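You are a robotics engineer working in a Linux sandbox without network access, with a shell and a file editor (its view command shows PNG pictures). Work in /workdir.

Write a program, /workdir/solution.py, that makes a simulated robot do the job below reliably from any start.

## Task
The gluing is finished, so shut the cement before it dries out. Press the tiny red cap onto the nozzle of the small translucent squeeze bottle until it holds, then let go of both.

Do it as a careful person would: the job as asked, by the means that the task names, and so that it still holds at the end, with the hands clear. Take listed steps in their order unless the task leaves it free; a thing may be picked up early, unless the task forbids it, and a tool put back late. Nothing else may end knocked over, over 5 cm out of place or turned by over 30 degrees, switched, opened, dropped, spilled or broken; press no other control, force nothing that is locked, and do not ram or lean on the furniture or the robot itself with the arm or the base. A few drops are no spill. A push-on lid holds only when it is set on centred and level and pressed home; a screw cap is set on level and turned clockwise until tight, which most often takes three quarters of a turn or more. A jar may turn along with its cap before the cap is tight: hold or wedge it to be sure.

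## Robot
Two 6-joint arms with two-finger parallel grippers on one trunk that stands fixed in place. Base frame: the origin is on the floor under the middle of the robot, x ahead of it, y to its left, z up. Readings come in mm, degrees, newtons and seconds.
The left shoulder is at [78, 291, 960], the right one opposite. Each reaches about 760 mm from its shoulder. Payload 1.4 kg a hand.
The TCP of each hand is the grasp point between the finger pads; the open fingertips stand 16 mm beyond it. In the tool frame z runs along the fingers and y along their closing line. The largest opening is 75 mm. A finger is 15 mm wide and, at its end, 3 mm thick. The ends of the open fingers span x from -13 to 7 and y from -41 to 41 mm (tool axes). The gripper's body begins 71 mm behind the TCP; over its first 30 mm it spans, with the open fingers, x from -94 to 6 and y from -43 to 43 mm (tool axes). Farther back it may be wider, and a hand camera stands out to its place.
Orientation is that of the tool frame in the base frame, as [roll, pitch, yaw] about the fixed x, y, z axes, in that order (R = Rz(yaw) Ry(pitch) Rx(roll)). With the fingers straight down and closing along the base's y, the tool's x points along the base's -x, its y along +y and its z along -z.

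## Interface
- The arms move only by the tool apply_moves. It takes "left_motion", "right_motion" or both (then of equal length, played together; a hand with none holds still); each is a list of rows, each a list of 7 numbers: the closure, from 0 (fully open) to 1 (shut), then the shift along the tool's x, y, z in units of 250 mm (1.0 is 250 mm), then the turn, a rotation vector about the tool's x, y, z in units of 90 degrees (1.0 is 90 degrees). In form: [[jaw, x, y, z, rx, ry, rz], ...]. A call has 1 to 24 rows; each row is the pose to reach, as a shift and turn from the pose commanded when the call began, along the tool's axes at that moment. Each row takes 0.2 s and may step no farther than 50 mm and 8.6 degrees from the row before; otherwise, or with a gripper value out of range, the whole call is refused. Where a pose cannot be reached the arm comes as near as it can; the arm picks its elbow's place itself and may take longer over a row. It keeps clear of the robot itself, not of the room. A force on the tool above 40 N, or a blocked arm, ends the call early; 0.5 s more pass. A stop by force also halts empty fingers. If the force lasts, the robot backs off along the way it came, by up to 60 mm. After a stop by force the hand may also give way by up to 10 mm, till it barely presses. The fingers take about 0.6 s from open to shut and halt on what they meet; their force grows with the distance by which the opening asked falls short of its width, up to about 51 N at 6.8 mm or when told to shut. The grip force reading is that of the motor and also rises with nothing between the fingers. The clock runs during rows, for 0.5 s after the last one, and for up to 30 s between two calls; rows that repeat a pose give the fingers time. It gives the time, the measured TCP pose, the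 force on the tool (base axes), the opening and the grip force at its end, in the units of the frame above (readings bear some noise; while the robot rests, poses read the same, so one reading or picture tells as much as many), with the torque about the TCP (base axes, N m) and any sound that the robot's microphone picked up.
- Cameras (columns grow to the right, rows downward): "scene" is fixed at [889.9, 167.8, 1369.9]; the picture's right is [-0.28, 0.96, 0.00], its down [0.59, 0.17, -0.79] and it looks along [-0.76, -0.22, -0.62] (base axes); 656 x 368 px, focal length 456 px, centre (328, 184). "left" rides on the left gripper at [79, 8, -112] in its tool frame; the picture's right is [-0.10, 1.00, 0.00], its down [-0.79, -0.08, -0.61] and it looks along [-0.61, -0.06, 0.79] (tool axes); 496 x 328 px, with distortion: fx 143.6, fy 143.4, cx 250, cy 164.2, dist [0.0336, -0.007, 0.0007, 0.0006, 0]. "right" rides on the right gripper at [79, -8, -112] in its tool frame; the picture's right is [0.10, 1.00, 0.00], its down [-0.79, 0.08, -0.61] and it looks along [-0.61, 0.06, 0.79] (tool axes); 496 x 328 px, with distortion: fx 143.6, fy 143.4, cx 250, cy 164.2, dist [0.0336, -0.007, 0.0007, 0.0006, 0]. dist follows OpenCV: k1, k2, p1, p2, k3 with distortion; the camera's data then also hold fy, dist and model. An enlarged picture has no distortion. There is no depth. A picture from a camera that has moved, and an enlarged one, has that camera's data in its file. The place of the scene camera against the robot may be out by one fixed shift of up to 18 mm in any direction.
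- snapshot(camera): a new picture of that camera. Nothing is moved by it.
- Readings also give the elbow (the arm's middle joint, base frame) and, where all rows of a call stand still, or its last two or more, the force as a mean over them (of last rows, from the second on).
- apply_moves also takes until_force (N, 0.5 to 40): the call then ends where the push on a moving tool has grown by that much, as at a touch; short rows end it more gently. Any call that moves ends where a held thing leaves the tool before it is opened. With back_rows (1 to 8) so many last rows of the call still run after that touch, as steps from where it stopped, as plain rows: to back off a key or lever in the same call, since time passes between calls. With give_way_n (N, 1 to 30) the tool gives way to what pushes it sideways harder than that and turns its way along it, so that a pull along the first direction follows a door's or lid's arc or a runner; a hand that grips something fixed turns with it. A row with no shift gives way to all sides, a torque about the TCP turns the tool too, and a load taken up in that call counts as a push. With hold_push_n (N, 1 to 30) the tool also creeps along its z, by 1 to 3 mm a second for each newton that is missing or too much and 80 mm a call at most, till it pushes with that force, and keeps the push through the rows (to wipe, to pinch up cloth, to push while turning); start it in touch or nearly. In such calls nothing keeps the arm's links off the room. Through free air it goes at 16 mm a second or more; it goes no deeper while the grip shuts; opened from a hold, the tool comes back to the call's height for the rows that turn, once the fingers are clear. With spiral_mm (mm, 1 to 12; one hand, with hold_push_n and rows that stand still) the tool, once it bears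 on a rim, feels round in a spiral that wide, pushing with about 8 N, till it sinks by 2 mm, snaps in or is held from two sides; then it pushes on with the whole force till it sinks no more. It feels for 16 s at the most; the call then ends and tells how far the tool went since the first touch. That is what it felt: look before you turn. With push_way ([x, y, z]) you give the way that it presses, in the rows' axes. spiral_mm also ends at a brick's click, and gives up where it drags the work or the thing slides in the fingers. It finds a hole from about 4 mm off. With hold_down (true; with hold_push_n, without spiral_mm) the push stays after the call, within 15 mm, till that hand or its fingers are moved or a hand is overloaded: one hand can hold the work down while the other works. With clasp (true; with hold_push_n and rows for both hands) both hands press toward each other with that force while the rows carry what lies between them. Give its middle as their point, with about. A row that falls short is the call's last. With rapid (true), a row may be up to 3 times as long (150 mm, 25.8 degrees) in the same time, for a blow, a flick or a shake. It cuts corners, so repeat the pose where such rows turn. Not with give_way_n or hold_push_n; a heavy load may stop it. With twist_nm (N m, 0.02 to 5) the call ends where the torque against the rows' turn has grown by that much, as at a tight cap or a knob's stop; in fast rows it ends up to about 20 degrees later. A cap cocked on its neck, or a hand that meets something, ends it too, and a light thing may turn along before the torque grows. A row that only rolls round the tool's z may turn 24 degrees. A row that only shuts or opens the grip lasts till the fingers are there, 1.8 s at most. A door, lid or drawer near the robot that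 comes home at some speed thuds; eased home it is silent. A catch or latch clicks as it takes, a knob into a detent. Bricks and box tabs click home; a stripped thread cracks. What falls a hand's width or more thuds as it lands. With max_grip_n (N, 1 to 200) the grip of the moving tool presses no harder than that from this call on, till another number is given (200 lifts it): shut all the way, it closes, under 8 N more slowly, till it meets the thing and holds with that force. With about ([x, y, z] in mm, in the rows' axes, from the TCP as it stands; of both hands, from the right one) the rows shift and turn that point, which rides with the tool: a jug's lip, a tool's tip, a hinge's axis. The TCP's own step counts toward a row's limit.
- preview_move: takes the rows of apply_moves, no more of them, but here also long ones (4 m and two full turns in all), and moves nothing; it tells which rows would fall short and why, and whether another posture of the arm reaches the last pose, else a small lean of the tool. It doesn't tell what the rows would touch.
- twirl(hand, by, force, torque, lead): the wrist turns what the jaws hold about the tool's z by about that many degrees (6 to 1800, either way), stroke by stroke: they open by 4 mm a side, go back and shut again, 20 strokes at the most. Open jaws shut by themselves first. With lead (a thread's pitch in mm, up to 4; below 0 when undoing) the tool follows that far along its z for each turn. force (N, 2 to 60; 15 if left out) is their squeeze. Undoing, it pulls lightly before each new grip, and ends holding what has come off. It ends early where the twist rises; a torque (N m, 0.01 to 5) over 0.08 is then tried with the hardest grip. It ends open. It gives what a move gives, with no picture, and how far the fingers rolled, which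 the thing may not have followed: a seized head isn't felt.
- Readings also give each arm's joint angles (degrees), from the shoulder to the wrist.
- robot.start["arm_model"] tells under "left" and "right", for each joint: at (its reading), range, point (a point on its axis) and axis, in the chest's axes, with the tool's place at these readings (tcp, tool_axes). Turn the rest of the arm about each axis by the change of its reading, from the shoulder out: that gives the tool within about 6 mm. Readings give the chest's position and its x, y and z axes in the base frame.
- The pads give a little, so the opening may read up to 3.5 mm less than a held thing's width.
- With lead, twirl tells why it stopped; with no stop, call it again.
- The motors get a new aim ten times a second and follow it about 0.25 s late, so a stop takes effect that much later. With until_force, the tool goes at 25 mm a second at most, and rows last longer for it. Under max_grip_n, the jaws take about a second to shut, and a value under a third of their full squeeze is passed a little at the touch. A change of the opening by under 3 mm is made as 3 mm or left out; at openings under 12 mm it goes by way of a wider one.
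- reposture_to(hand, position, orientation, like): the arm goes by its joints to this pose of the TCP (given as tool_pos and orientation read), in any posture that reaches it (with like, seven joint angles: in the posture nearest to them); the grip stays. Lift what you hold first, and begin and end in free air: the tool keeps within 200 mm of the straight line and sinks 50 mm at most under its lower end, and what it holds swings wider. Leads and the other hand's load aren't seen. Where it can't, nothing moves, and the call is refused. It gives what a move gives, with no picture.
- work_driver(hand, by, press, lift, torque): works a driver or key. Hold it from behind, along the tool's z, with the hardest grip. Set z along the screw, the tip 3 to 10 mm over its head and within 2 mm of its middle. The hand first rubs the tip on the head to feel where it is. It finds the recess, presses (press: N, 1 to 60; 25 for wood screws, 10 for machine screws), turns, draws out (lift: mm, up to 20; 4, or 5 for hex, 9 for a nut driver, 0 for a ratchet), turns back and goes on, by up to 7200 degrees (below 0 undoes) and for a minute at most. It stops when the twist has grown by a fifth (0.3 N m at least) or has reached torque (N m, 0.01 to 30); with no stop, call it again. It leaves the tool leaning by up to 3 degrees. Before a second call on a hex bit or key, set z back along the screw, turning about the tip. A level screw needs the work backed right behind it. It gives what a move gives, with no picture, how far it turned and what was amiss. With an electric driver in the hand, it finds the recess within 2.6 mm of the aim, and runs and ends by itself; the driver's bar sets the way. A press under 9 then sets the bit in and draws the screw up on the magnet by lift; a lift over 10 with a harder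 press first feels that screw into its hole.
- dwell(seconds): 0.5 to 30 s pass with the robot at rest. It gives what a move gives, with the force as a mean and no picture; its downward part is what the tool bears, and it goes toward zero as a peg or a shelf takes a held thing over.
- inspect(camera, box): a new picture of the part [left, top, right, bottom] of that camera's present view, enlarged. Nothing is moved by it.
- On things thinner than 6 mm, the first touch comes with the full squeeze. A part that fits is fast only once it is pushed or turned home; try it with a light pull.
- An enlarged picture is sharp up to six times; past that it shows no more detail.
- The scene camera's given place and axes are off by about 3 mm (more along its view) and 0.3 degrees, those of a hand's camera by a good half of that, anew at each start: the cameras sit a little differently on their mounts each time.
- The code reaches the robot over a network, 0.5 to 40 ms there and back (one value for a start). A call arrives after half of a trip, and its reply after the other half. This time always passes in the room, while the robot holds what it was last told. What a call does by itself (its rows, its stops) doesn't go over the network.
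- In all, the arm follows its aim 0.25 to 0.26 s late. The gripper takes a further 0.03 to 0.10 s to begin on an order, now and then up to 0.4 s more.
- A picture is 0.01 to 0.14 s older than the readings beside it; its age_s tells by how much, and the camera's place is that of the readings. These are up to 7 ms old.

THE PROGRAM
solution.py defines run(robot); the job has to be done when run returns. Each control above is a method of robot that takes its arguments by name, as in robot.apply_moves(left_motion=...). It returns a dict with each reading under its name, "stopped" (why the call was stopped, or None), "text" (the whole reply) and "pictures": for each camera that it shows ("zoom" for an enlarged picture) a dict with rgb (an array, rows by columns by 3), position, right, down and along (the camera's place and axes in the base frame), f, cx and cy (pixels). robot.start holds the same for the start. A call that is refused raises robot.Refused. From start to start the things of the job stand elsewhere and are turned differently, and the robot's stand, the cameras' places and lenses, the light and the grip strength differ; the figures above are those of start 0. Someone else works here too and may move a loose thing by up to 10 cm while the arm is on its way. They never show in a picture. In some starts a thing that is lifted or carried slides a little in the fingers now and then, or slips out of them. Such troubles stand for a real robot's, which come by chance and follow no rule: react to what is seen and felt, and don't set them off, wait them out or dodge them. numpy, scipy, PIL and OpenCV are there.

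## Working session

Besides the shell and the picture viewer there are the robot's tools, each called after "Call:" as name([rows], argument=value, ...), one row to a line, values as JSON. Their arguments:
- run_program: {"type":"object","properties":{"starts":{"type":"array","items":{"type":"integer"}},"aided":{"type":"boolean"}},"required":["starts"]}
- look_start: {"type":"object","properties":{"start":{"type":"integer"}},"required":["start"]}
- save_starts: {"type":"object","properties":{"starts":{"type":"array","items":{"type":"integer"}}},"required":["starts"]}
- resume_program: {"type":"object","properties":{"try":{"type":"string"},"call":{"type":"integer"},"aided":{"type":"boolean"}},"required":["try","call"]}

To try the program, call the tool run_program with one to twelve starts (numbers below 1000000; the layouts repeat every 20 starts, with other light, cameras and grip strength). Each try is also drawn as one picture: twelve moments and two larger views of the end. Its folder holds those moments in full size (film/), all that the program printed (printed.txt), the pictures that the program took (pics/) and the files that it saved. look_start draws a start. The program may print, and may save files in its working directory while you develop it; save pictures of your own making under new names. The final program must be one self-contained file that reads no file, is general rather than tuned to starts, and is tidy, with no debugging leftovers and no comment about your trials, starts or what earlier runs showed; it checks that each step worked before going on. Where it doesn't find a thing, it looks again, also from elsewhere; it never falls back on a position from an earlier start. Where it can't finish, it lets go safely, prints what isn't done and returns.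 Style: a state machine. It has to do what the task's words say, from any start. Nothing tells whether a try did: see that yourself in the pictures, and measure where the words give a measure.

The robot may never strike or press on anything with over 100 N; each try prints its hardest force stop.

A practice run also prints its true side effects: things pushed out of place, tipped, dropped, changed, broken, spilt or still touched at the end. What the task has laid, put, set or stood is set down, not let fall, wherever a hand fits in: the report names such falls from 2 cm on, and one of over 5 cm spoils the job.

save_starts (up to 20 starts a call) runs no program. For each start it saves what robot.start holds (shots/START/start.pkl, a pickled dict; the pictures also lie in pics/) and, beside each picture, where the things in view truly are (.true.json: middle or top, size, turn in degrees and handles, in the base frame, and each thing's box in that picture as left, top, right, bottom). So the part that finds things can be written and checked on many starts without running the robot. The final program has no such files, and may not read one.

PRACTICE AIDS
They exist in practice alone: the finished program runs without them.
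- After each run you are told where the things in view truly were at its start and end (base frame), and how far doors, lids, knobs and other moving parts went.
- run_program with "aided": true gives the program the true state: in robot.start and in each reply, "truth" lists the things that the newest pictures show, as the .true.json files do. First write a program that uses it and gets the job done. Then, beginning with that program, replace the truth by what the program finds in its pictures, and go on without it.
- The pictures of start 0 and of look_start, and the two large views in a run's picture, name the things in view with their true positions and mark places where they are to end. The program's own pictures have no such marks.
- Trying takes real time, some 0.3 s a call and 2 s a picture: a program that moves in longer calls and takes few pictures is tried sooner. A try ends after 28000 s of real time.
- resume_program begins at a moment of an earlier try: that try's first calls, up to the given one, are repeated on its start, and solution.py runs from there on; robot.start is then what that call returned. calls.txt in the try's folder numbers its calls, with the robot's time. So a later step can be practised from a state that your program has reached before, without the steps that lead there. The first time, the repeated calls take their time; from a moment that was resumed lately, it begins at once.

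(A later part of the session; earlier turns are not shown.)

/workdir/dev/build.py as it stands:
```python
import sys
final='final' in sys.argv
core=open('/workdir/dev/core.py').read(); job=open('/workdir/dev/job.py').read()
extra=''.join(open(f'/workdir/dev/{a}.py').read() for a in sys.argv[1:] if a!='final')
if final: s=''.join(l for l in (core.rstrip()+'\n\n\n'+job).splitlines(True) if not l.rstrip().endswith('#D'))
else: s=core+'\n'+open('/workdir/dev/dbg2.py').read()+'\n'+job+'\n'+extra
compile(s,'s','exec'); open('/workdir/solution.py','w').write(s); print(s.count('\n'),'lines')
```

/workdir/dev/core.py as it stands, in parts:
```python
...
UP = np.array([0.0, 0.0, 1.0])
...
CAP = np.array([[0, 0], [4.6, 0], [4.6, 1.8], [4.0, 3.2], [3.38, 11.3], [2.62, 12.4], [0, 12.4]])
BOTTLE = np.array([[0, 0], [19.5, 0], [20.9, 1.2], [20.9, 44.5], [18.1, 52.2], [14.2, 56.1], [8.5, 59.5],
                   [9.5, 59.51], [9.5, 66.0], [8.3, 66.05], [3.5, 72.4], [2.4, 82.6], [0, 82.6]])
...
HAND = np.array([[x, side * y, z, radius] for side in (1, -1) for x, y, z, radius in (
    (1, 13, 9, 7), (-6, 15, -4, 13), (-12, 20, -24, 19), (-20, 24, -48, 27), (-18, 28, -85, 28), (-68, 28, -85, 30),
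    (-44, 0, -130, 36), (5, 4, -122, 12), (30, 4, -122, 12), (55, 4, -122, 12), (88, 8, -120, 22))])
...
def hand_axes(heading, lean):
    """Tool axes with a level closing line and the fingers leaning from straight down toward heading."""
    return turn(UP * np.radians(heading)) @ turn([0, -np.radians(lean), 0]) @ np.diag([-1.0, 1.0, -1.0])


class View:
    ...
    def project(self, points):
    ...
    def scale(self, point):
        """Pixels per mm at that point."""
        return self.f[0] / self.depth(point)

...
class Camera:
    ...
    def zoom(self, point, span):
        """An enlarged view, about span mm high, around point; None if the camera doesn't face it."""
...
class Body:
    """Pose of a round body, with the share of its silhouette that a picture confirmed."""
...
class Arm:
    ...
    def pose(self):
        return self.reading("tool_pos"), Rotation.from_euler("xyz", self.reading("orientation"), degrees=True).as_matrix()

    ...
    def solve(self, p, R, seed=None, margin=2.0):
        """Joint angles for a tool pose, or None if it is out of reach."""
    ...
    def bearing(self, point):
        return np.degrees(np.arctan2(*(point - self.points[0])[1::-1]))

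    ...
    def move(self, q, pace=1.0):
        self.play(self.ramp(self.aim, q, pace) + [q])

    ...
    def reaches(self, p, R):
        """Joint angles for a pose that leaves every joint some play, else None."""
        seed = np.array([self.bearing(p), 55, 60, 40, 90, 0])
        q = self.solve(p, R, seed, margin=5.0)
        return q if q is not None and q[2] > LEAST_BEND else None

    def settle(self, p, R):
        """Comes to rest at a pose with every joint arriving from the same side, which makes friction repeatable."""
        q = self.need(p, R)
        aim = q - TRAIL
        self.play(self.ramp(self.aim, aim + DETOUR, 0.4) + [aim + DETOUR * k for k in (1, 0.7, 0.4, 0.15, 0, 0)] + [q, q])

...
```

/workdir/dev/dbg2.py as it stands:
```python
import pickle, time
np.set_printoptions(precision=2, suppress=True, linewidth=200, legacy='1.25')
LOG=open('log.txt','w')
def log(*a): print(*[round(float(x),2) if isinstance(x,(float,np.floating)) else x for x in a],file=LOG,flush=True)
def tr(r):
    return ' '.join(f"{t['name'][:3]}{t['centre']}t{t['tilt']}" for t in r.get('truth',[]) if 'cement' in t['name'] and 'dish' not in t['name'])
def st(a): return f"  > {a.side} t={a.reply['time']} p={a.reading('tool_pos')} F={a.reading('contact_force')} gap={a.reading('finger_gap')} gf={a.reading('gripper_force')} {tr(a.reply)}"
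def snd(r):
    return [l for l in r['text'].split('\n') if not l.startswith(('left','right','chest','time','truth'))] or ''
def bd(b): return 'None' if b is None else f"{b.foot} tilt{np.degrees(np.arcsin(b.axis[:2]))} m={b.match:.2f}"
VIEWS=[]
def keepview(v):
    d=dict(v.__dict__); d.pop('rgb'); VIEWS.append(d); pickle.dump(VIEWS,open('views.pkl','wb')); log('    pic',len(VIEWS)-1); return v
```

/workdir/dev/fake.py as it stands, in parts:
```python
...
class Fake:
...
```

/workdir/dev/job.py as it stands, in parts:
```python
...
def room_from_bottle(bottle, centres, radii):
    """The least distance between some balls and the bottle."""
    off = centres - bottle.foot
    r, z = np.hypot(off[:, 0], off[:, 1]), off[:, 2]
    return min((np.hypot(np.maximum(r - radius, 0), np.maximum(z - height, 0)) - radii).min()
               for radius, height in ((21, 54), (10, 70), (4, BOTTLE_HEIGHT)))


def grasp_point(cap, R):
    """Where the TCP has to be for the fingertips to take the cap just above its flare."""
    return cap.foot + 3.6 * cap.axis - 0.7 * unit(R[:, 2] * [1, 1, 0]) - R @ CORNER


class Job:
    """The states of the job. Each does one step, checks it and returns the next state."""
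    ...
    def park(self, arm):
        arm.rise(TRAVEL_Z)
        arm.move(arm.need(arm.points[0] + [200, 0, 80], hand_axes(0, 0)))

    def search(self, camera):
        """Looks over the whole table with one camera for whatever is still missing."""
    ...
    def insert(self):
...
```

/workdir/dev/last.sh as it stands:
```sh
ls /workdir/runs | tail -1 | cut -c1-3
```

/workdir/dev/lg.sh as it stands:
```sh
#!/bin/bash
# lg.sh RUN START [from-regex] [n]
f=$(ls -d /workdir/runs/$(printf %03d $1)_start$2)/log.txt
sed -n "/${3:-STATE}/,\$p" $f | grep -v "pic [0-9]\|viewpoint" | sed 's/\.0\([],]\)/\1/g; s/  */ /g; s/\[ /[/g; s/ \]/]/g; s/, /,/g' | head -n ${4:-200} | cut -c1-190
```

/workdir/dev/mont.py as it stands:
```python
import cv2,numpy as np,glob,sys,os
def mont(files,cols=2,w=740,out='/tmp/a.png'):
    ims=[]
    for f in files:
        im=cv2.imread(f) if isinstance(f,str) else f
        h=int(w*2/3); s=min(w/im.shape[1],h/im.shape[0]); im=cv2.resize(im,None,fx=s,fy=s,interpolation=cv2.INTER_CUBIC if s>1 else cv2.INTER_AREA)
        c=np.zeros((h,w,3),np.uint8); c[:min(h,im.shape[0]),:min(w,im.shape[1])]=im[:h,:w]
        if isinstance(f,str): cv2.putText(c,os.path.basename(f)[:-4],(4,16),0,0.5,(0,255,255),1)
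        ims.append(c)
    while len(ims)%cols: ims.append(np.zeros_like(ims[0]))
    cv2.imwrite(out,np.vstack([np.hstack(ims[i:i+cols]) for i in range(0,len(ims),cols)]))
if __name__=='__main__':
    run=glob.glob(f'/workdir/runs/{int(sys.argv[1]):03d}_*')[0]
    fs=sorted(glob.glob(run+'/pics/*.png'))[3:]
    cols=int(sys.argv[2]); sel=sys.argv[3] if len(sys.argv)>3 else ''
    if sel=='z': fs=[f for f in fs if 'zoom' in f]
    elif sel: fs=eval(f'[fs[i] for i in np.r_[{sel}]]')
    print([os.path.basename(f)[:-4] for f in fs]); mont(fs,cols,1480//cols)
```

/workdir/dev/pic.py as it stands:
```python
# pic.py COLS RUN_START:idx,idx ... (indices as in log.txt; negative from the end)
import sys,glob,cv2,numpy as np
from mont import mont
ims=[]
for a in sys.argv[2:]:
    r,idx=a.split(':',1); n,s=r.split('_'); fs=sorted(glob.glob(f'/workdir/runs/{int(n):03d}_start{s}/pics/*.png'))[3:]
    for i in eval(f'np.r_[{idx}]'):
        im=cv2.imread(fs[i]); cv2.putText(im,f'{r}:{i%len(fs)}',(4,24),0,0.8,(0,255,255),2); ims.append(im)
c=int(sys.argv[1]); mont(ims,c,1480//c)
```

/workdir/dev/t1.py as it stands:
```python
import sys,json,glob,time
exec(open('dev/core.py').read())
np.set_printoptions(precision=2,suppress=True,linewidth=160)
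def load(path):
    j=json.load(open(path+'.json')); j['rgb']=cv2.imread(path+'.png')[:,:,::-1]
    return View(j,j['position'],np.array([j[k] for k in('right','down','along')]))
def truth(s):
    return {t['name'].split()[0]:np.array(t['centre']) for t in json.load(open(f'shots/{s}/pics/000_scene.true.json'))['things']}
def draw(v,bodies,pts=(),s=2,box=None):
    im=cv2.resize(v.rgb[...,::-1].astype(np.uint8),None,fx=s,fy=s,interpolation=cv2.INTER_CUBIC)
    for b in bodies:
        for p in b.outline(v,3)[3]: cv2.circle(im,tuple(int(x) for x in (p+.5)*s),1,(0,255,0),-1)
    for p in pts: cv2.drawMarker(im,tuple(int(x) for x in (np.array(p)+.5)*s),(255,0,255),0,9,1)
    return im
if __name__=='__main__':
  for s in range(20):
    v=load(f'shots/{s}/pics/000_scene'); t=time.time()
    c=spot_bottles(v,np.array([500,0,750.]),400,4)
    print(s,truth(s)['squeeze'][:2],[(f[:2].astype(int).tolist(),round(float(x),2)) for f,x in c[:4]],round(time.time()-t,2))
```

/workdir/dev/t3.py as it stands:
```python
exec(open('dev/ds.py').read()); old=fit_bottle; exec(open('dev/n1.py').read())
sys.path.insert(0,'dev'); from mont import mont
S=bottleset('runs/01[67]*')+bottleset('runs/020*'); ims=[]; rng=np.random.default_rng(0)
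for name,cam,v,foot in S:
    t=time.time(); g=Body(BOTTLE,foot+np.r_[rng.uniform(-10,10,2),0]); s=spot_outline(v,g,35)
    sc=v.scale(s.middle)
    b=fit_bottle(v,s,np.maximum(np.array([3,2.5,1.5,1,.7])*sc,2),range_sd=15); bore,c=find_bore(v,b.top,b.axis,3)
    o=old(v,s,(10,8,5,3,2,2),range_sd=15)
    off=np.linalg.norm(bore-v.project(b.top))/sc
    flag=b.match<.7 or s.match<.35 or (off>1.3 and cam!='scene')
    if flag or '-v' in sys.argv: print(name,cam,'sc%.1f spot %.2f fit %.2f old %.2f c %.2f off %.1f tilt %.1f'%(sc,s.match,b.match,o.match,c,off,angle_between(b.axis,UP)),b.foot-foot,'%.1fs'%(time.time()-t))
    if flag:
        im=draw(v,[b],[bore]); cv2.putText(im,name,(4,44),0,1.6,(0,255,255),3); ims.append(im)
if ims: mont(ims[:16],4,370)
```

View /tmp/a.png

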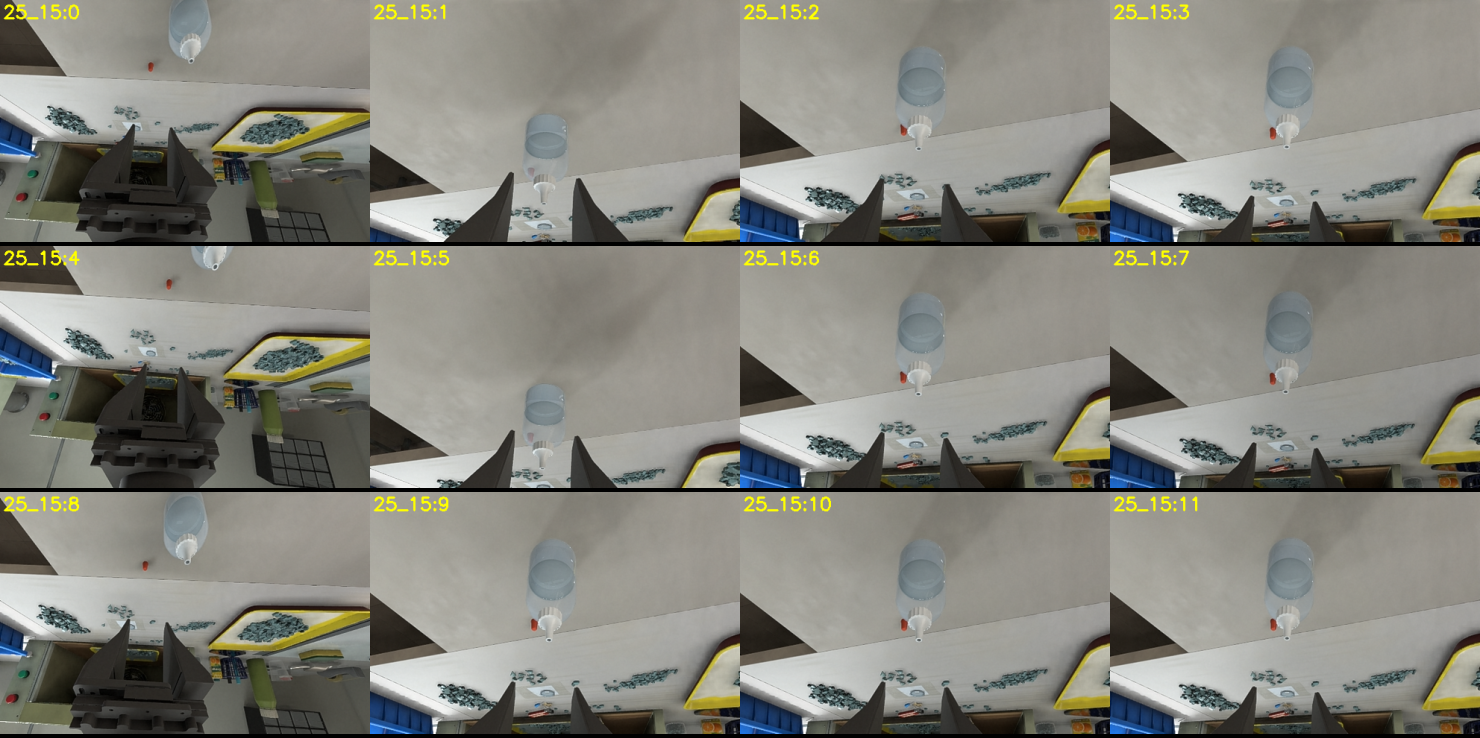

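```bash
cd /workdir
python3 - <<'EOF'
import re,glob,numpy as np
for f in sorted(glob.glob('runs/01[67]*/log.txt')):
    B=[];C=[]
    for l in open(f):
        if l.startswith('STATE carry'): C=C[:-2]; break
        m=re.search(r'squ\[(.*?)\]',l); 
        if m: B.append(eval(m.group(1)))
        m=re.search(r'red\[(.*?)\]',l); 
        if m: C.append(eval(m.group(1)))
    print(f[5:16],np.ptp(B,axis=0),np.ptp(C,axis=0) if C else '',end='; ')
EOF
echo; dev/lg.sh 17 10 "STATE carry" 22 | cut -c1-140; cat dev/fake.py
```

```text
016_start0/ [0. 0. 0.] [0. 0. 0.]; 016_start2/ [0. 0. 0.] [0. 0. 0.]; 017_start10 [0. 0. 0.] [0. 0. 0.]; 017_start11 [0. 0. 0.] [0. 0. 0.]; 017_start12 [0. 0. 0.] [0. 0. 0.]; 017_start13 [0. 0. 0.] [0. 0. 0.]; 017_start15 [0. 0. 0.] [0. 0. 0.]; 017_start3/ [0. 0. 0.] [0. 0. 0.]; 017_start4/ [0. 0. 0.] [0. 0. 0.]; 017_start5/ [0. 0. 0.] [0. 0. 0.]; 017_start6/ [0. 0. 0.] [0. 0. 0.]; 017_start7/ [0. 0. 0.] [0. 0. 0.]; 017_start8/ [0. 0. 0.] [0. 0. 0.]; 017_start9/ [0. 0. 0.] [0. 0. 0.]; 
STATE carry
 > right t=19.3 p=[604.1 -84.5 881.7] F=[-0.1 0.2 -1.7] gap=7.8 gf=22.1 squ[363,30,791]t0 red[607,-85,863]t4 
capping pose extra 0 31.85
 > right t=22.6 p=[343.5 14.3 887.3] F=[4.1 3.6 0.7] gap=7.8 gf=22.2 squ[363,30,791]t0 red[351,7,868]t5 
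hold [5.83 -0.12 16.2] [-0.03 0.07 0.01] 1.63 [345.02 17.47 870.45] tilt[1.64 -1.12] m=0.86
 bottle right 0.99 [355.84 51.74 760.85] tilt[1.99 -4.59] m=0.85 0.43 [0.1 -1.1]
capping pose extra 0 35.2
 > right t=23.9 p=[353.8 32.8 890.3] F=[-3.3 -3.7 -0.5] gap=7.8 gf=22.3 squ[363,30,791]t0 red[362,26,871]t1 
 bottle right 0.99 [353.61 52.63 760.99] tilt[1.67 -5.43] m=0.87 0.46 [0.07 -0.8]
STATE watch
 > left t=26.1 p=[315.6 167.8 844.8] F=[0.1 0.8 1.5] gap=0.0 gf=38.8 squ[363,30,791]t0 red[362,26,871]t1 
 bottle left 0.98 [353.2 17.76 760.13] tilt[-0.84 3.42] m=0.89 0.09 [2.71 -2.1]
red behind 0.08
 > left t=27.6 p=[284.6 154.2 842.5] F=[0.7 1.7 -0.2] gap=0.0 gf=39.1 squ[363,30,791]t0 red[362,26,871]t1 
 bottle left 1.0 [351.55 15.82 757.02] tilt[0.35 3.1] m=0.89 0.08 [-0.18 -0.45]
red behind 0.0
STATE align
capping pose extra 0 35.37
 > right t=29.9 p=[353.1 38.9 875.2] F=[-0.3 -0.3 -0.2] gap=6.8 gf=23.8 squ[363,30,791]t0 red[359,32,852]t12 
 bottle right 0.99 [354.45 49.98 760.62] tilt[1.75 -5.6] m=0.89 0.41 [0.14 -0.81]
hold [8.12 -0.22 19.35] [2.29 -0.11 3.15] 10.23 [354.63 43.84 854.87] tilt[-6.5 -13.65] m=0.82
 offset right 0.48 [-0.05 0.04 -0.01] [354.63 43.84 854.87] tilt[-6.5 -13.65] m=0.82 [3.87 11.04]
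import pickle
class Fake:
    def __init__(s,n): s.start=pickle.load(open(f'shots/{n}/start.pkl','rb'))
```

```bash
cd /workdir; cat > dev/t4.py <<'EOF'
exec(open('dev/t1.py').read().split("if __name__")[0]); exec(open('dev/job.py').read()); sys.path.insert(0,'dev'); from fake import Fake
def log(*a): pass
for s in (3,15):
    job=Job(Fake(s)); T=truth(s); b=Body(BOTTLE,[*T['squeeze'][:2],750]); c=Body(CAP,[*{3:(608,-14),15:(608,-85)}[s],750]); print(s,b.foot,c.foot,job.arms[0].limits.tolist())
    for arm in job.arms:
        print(arm.side,'r',np.linalg.norm((c.foot-arm.points[0])[:2]))
        for lean in (28,34,40,46,52):
            row=[]
            for swing in range(-60,61,10):
                R=hand_axes(arm.bearing(c.foot)+swing,lean); p=grasp_point(c,R); q=arm.solve(p+30*UP,R,np.array([arm.bearing(p),55,60,40,90,0]))
                room=room_from_bottle(b,p+HAND[:,:3]@R.T,HAND[:,3]); sight=room_from_bottle(b,np.linspace(p+R@arm.camera.position,c.middle,12),2)
                row.append('    -    ' if q is None else '%2d/%3d/%2d'%(q[2],room,min(sight,99)))
            print(lean,' '.join(row))
EOF
python3 dev/t4.py
```

```text
3 [556.  19. 750.] [608. -14. 750.] [[-148.0, 173.0], [-88.0, 118.0], [2.0, 175.0], [-88.0, 88.0], [2.0, 178.0], [-118.0, 118.0]]
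right r 617.8475985030612
28     -         -         -         -         -         -         -         -         -         -         -         -         -    
34     -         -         -     22/ -6/11 35/ -7/19 40/ -5/26 41/ -6/32 40/ -6/36 35/ -4/38 22/ -2/38     -         -         -    
40     -         -     36/-11/ 2 48/-14/10 55/-13/19 58/-10/26 59/ -9/32 58/ -7/36 55/ -4/38 48/ -1/38 36/  3/38     -         -    
46     -     34/-11/-2 52/-19/ 1 61/-20/10 67/-15/19 71/-14/26 72/-12/32 71/ -9/36 67/ -4/38 61/  0/38 52/  6/38 34/ 12/38     -    
52     -     48/-14/-2 62/-22/ 1 71/-21/10 77/-18/19 80/-17/26 81/-14/31 80/ -9/36 77/ -3/38 71/  3/38 62/ 10/38 48/ 15/38     -    
left r 631.527829138194
28     -         -         -         -         -         -         -         -         -         -         -         -         -    
34     -         -         -         -         -     18/  4/-2 23/  8/-2 18/  1/-2     -         -         -         -         -    
40     -         -         -     36/-14/ 8 45/-10/-1 49/ -3/-2 51/  0/-2 49/ -7/-2 45/-13/-1 36/-14/ 7     -         -         -    
46     -         -     41/-17/17 53/-20/ 8 60/-18/ 0 64/ -9/-2 65/ -4/-2 64/-14/-2 60/-20/-1 53/-20/ 7 41/-14/16     -         -    
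52     -     36/-18/24 54/-18/17 65/-22/ 7 71/-21/-1 74/-12/-2 75/-10/-2 74/-16/-2 71/-23/-1 65/-19/ 7 54/-18/16 36/-17/24     -    
15 [ 530. -102.  750.] [608. -85. 750.] [[-148.0, 173.0], [-88.0, 118.0], [2.0, 175.0], [-88.0, 88.0], [2.0, 178.0], [-118.0, 118.0]]
right r 588.7402143560435
28     -         -         -     33/ 21/ 1 39/ 19/-2 42/ 17/-2 43/ 18/-2 42/ 22/ 8 39/ 18/20 33/ 15/31     -         -         -    
34     -     31/  6/25 45/  7/14 53/ 10/ 1 58/ 14/-2 60/ 12/-2 61/ 13/-2 60/ 11/ 7 58/  7/20 53/  6/30 45/  8/40 31/  8/47     -    
40 22/  3/36 47/  0/25 58/ -2/14 65/  0/ 1 70/  5/-2 73/ 12/-2 74/  6/-2 73/  0/ 7 70/ -2/19 65/ -1/30 58/  3/40 47/  4/47 22/  6/53
46 38/  0/36 57/ -5/25 68/-11/14 75/-10/ 1 80/ -3/-2 83/  5/-2 84/ -2/-2 83/ -9/ 7 80/-11/19 75/ -7/30 68/  0/40 57/  1/47 38/  4/53
52 47/ -4/36 65/ -7/26 76/-18/14 83/-20/ 1 88/-12/-2 91/ -2/-2 92/-10/-2 91/-19/ 7 88/-19/19 83/ -9/30 76/ -5/40 65/ -1/47 47/  4/52
left r 669.6081242040004
28     -         -         -         -         -         -         -         -         -         -         -         -         -    
34     -         -         -         -         -         -         -         -         -         -         -         -         -    
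40     -         -         -         -         -         -         -         -         -         -         -         -         -    
46     -         -         -         -     29/  4/52 38/  0/46 40/ -1/38 38/ -8/29 29/-11/18     -         -         -         -    
52     -         -         -     39/  9/55 50/  3/52 55/ -2/46 56/ -5/38 55/-11/29 50/-20/18 39/-18/ 5     -         -         -    
```

```bash
cd /workdir; cat > dev/x5.py <<'EOF'
def run(robot):
    job=Job(robot); arm=job.worker
    job.park(job.watcher); arm.gap=18
    P=np.array([520,30,960.]); R=hand_axes(20,45); arm.move(arm.reaches(P,R),0.4); arm.settle(P,R)
    v=job.scene.zoom(P-45*R[:,2],190)
    p,R=arm.pose(); im=cv2.resize(v.rgb[...,::-1].astype(np.uint8),None,fx=2,fy=2,interpolation=cv2.INTER_CUBIC)
    im=np.clip(im.astype(float)*1.8,0,255).astype(np.uint8)
    for b in HAND:
        c=p+R@b[:3]; cv2.circle(im,tuple(int(x) for x in (v.project(c)+.5)*2),int(b[3]*v.scale(c)*2),(0,255,0),1)
    for z in range(-100,21,20):
        for y in range(-50,51,10): cv2.circle(im,tuple(int(x) for x in (v.project(p+R@[-10,y,z])+.5)*2),2,(0,255,255),-1)
    cv2.imwrite('hand.png',im)
EOF
python3 dev/build.py x5
```

```text
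913 lines
```

Call:
run_program(starts=[2])

```text
start 2: the program ran to its end; ended at 9 s after 4 calls; force stops 0; side effects: none; picture: runs/026_start2/film.png
truly, at the start (base frame, mm): squeeze bottle of plastic cement middle [475.0, 2.0, 791.0], turned -86.0 degrees; square yellow-rimmed tray middle [469.0, 346.0, 760.0], turned -42.0 degrees
truly, at the end (base frame, mm): squeeze bottle of plastic cement middle [475.0, 2.0, 791.0], turned -86.0 degrees; plain-headed moulding middle [688.0, 90.0, 754.0], turned -20.0 degrees; cone peg middle [716.0, -29.0, 752.0], turned 115.0 degrees; clear cement dish middle [762.0, 66.0, 753.0], turned -45.0 degrees; square yellow-rimmed tray middle [469.0, 346.0, 760.0], turned -42.0 degrees; black-headed moulding middle [851.0, -145.0, 754.0], turned -115.0 degrees; sheet of paper with paint spots middle [780.0, 363.0, 1060.0], its own corners [[705.0, 361.0, 1060.0], [789.0, 289.0, 1060.0], [854.0, 365.0, 1060.0], [771.0, 437.0, 1060.0]], 100% lying open; gas lighter middle [897.0, 113.0, 755.0], turned 157.0 degrees
```

```bash
cd /workdir; cp runs/$(dev/last.sh)_start2/hand.png /tmp/a.png
```

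```text
(no output)
```

View /tmp/a.png

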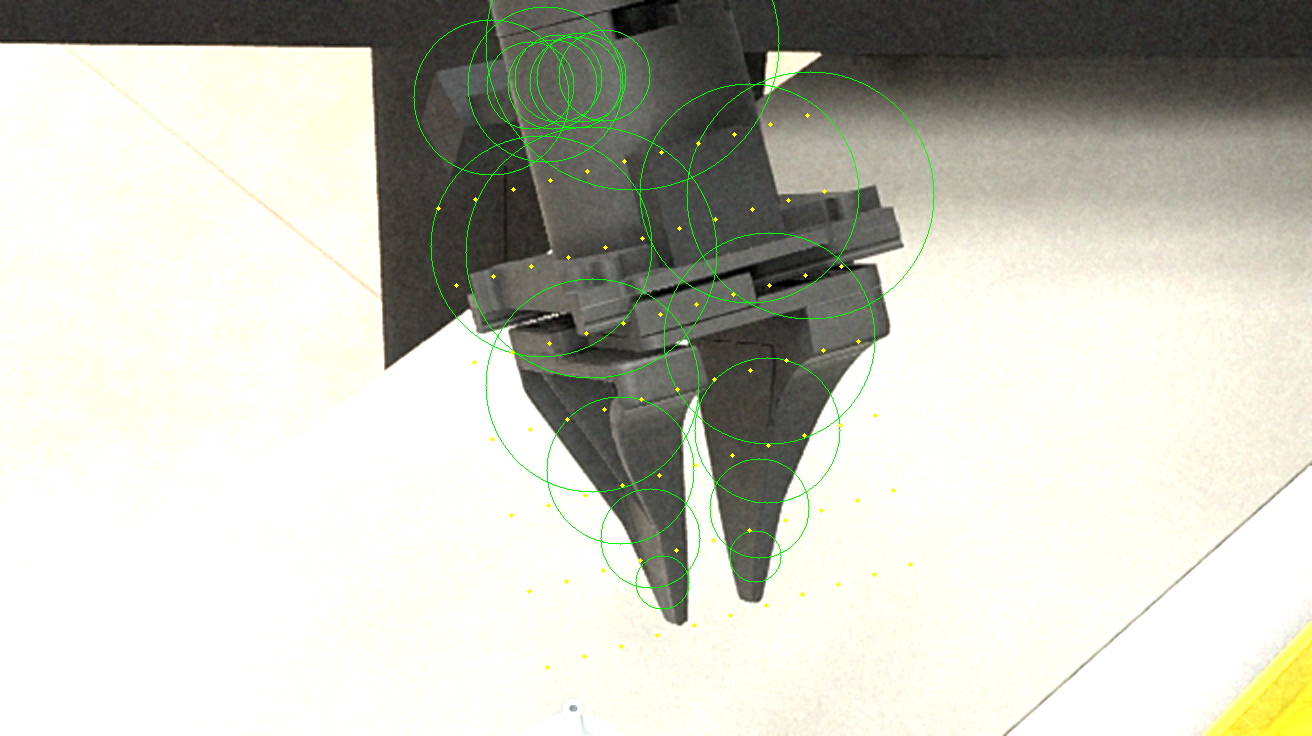

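```bash
cd /workdir; tail -9 runs/020_start2/log.txt | cut -c1-200; grep -h "^hold" runs/01[67]*/log.txt runs/020*/log.txt | grep -o "m=.*" | sort | uniq -c | awk '{printf "%s:%s ",$2,$1}'; python3 dev/pic.py 3 20_2:-4,-1 17_10:10,16; cp /tmp/a.png /tmp/b.png; python3 - <<'EOF'
import cv2,numpy as np
a=cv2.imread('/tmp/b.png'); s=cv2.imread('/workdir/shots/3/pics/000_scene.png'); h=a.shape[0]//2; s=cv2.resize(s,(int(s.shape[1]*h/s.shape[0]),h)); a[h:2*h,500:500+s.shape[1]]=s; cv2.imwrite('/tmp/a.png',a)
EOF
```

```text
    pic 51
   offset left 0.24 [-0.12  1.49  0.5 ] [473.68   1.83 857.06] tilt[-4.48  4.34] m=0.50 [3.17 4.9 ]
  > right t=119.7 p=[476.1  -1.9 846.7] F=[-4.4 -2.8  2.1] gap=7.5 gf=37.3 squ[475.0, 2.0, 792.0]t1 red[478.0, 2.0, 839.0]t1  
    pic 52
RES h 4.75 err [ 2.42 -0.93] |2.6| end [ 3.21 -0.31 -1.19] side [0.84 0.62] F [-4.4 -2.8  2.1] MISS 52
  > right t=122.2 p=[477.6  -0.7 865.7] F=[ 2.6  2.2 -1.8] gap=7.5 gf=38.2 squ[475.0, 1.0, 791.0]t0 red[479.0, 3.0, 857.0]t2  
  > right t=124.5 p=[473.9  -3.5 852.4] F=[ 0.   0.3 -0.1] gap=7.5 gf=37.7 squ[475.0, 1.0, 791.0]t0 red[475.0, 1.0, 844.0]t2  
    pic 53
hold [ 6.64 -0.49 16.31] [ 1.54 -0.25  1.05] 1.55 [476.93  -1.47 835.17] tilt[-0.96  1.64] m=0.38
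m=0.38:1 m=0.51:1 m=0.52:3 m=0.53:4 m=0.54:1 m=0.55:4 m=0.57:1 m=0.58:2 m=0.59:1 m=0.62:5 m=0.63:4 m=0.64:8 m=0.65:3 m=0.66:2 m=0.67:5 m=0.68:6 m=0.69:5 m=0.70:9 m=0.71:10 m=0.72:5 m=0.73:5 m=0.74:8 m=0.75:5 m=0.76:9 m=0.77:2 m=0.78:4 m=0.79:2 m=0.80:3 m=0.81:3 m=0.82:2 m=0.84:1 m=0.85:1 m=0.86:2 m=0.87:1 m=0.88:1 m=0.89:2 m=0.90:1 m=0.91:4 m=0.93:1 m=0.94:2 m=0.95:1 m=0.98:1 m=0.99:1 m=1.00:1 
```

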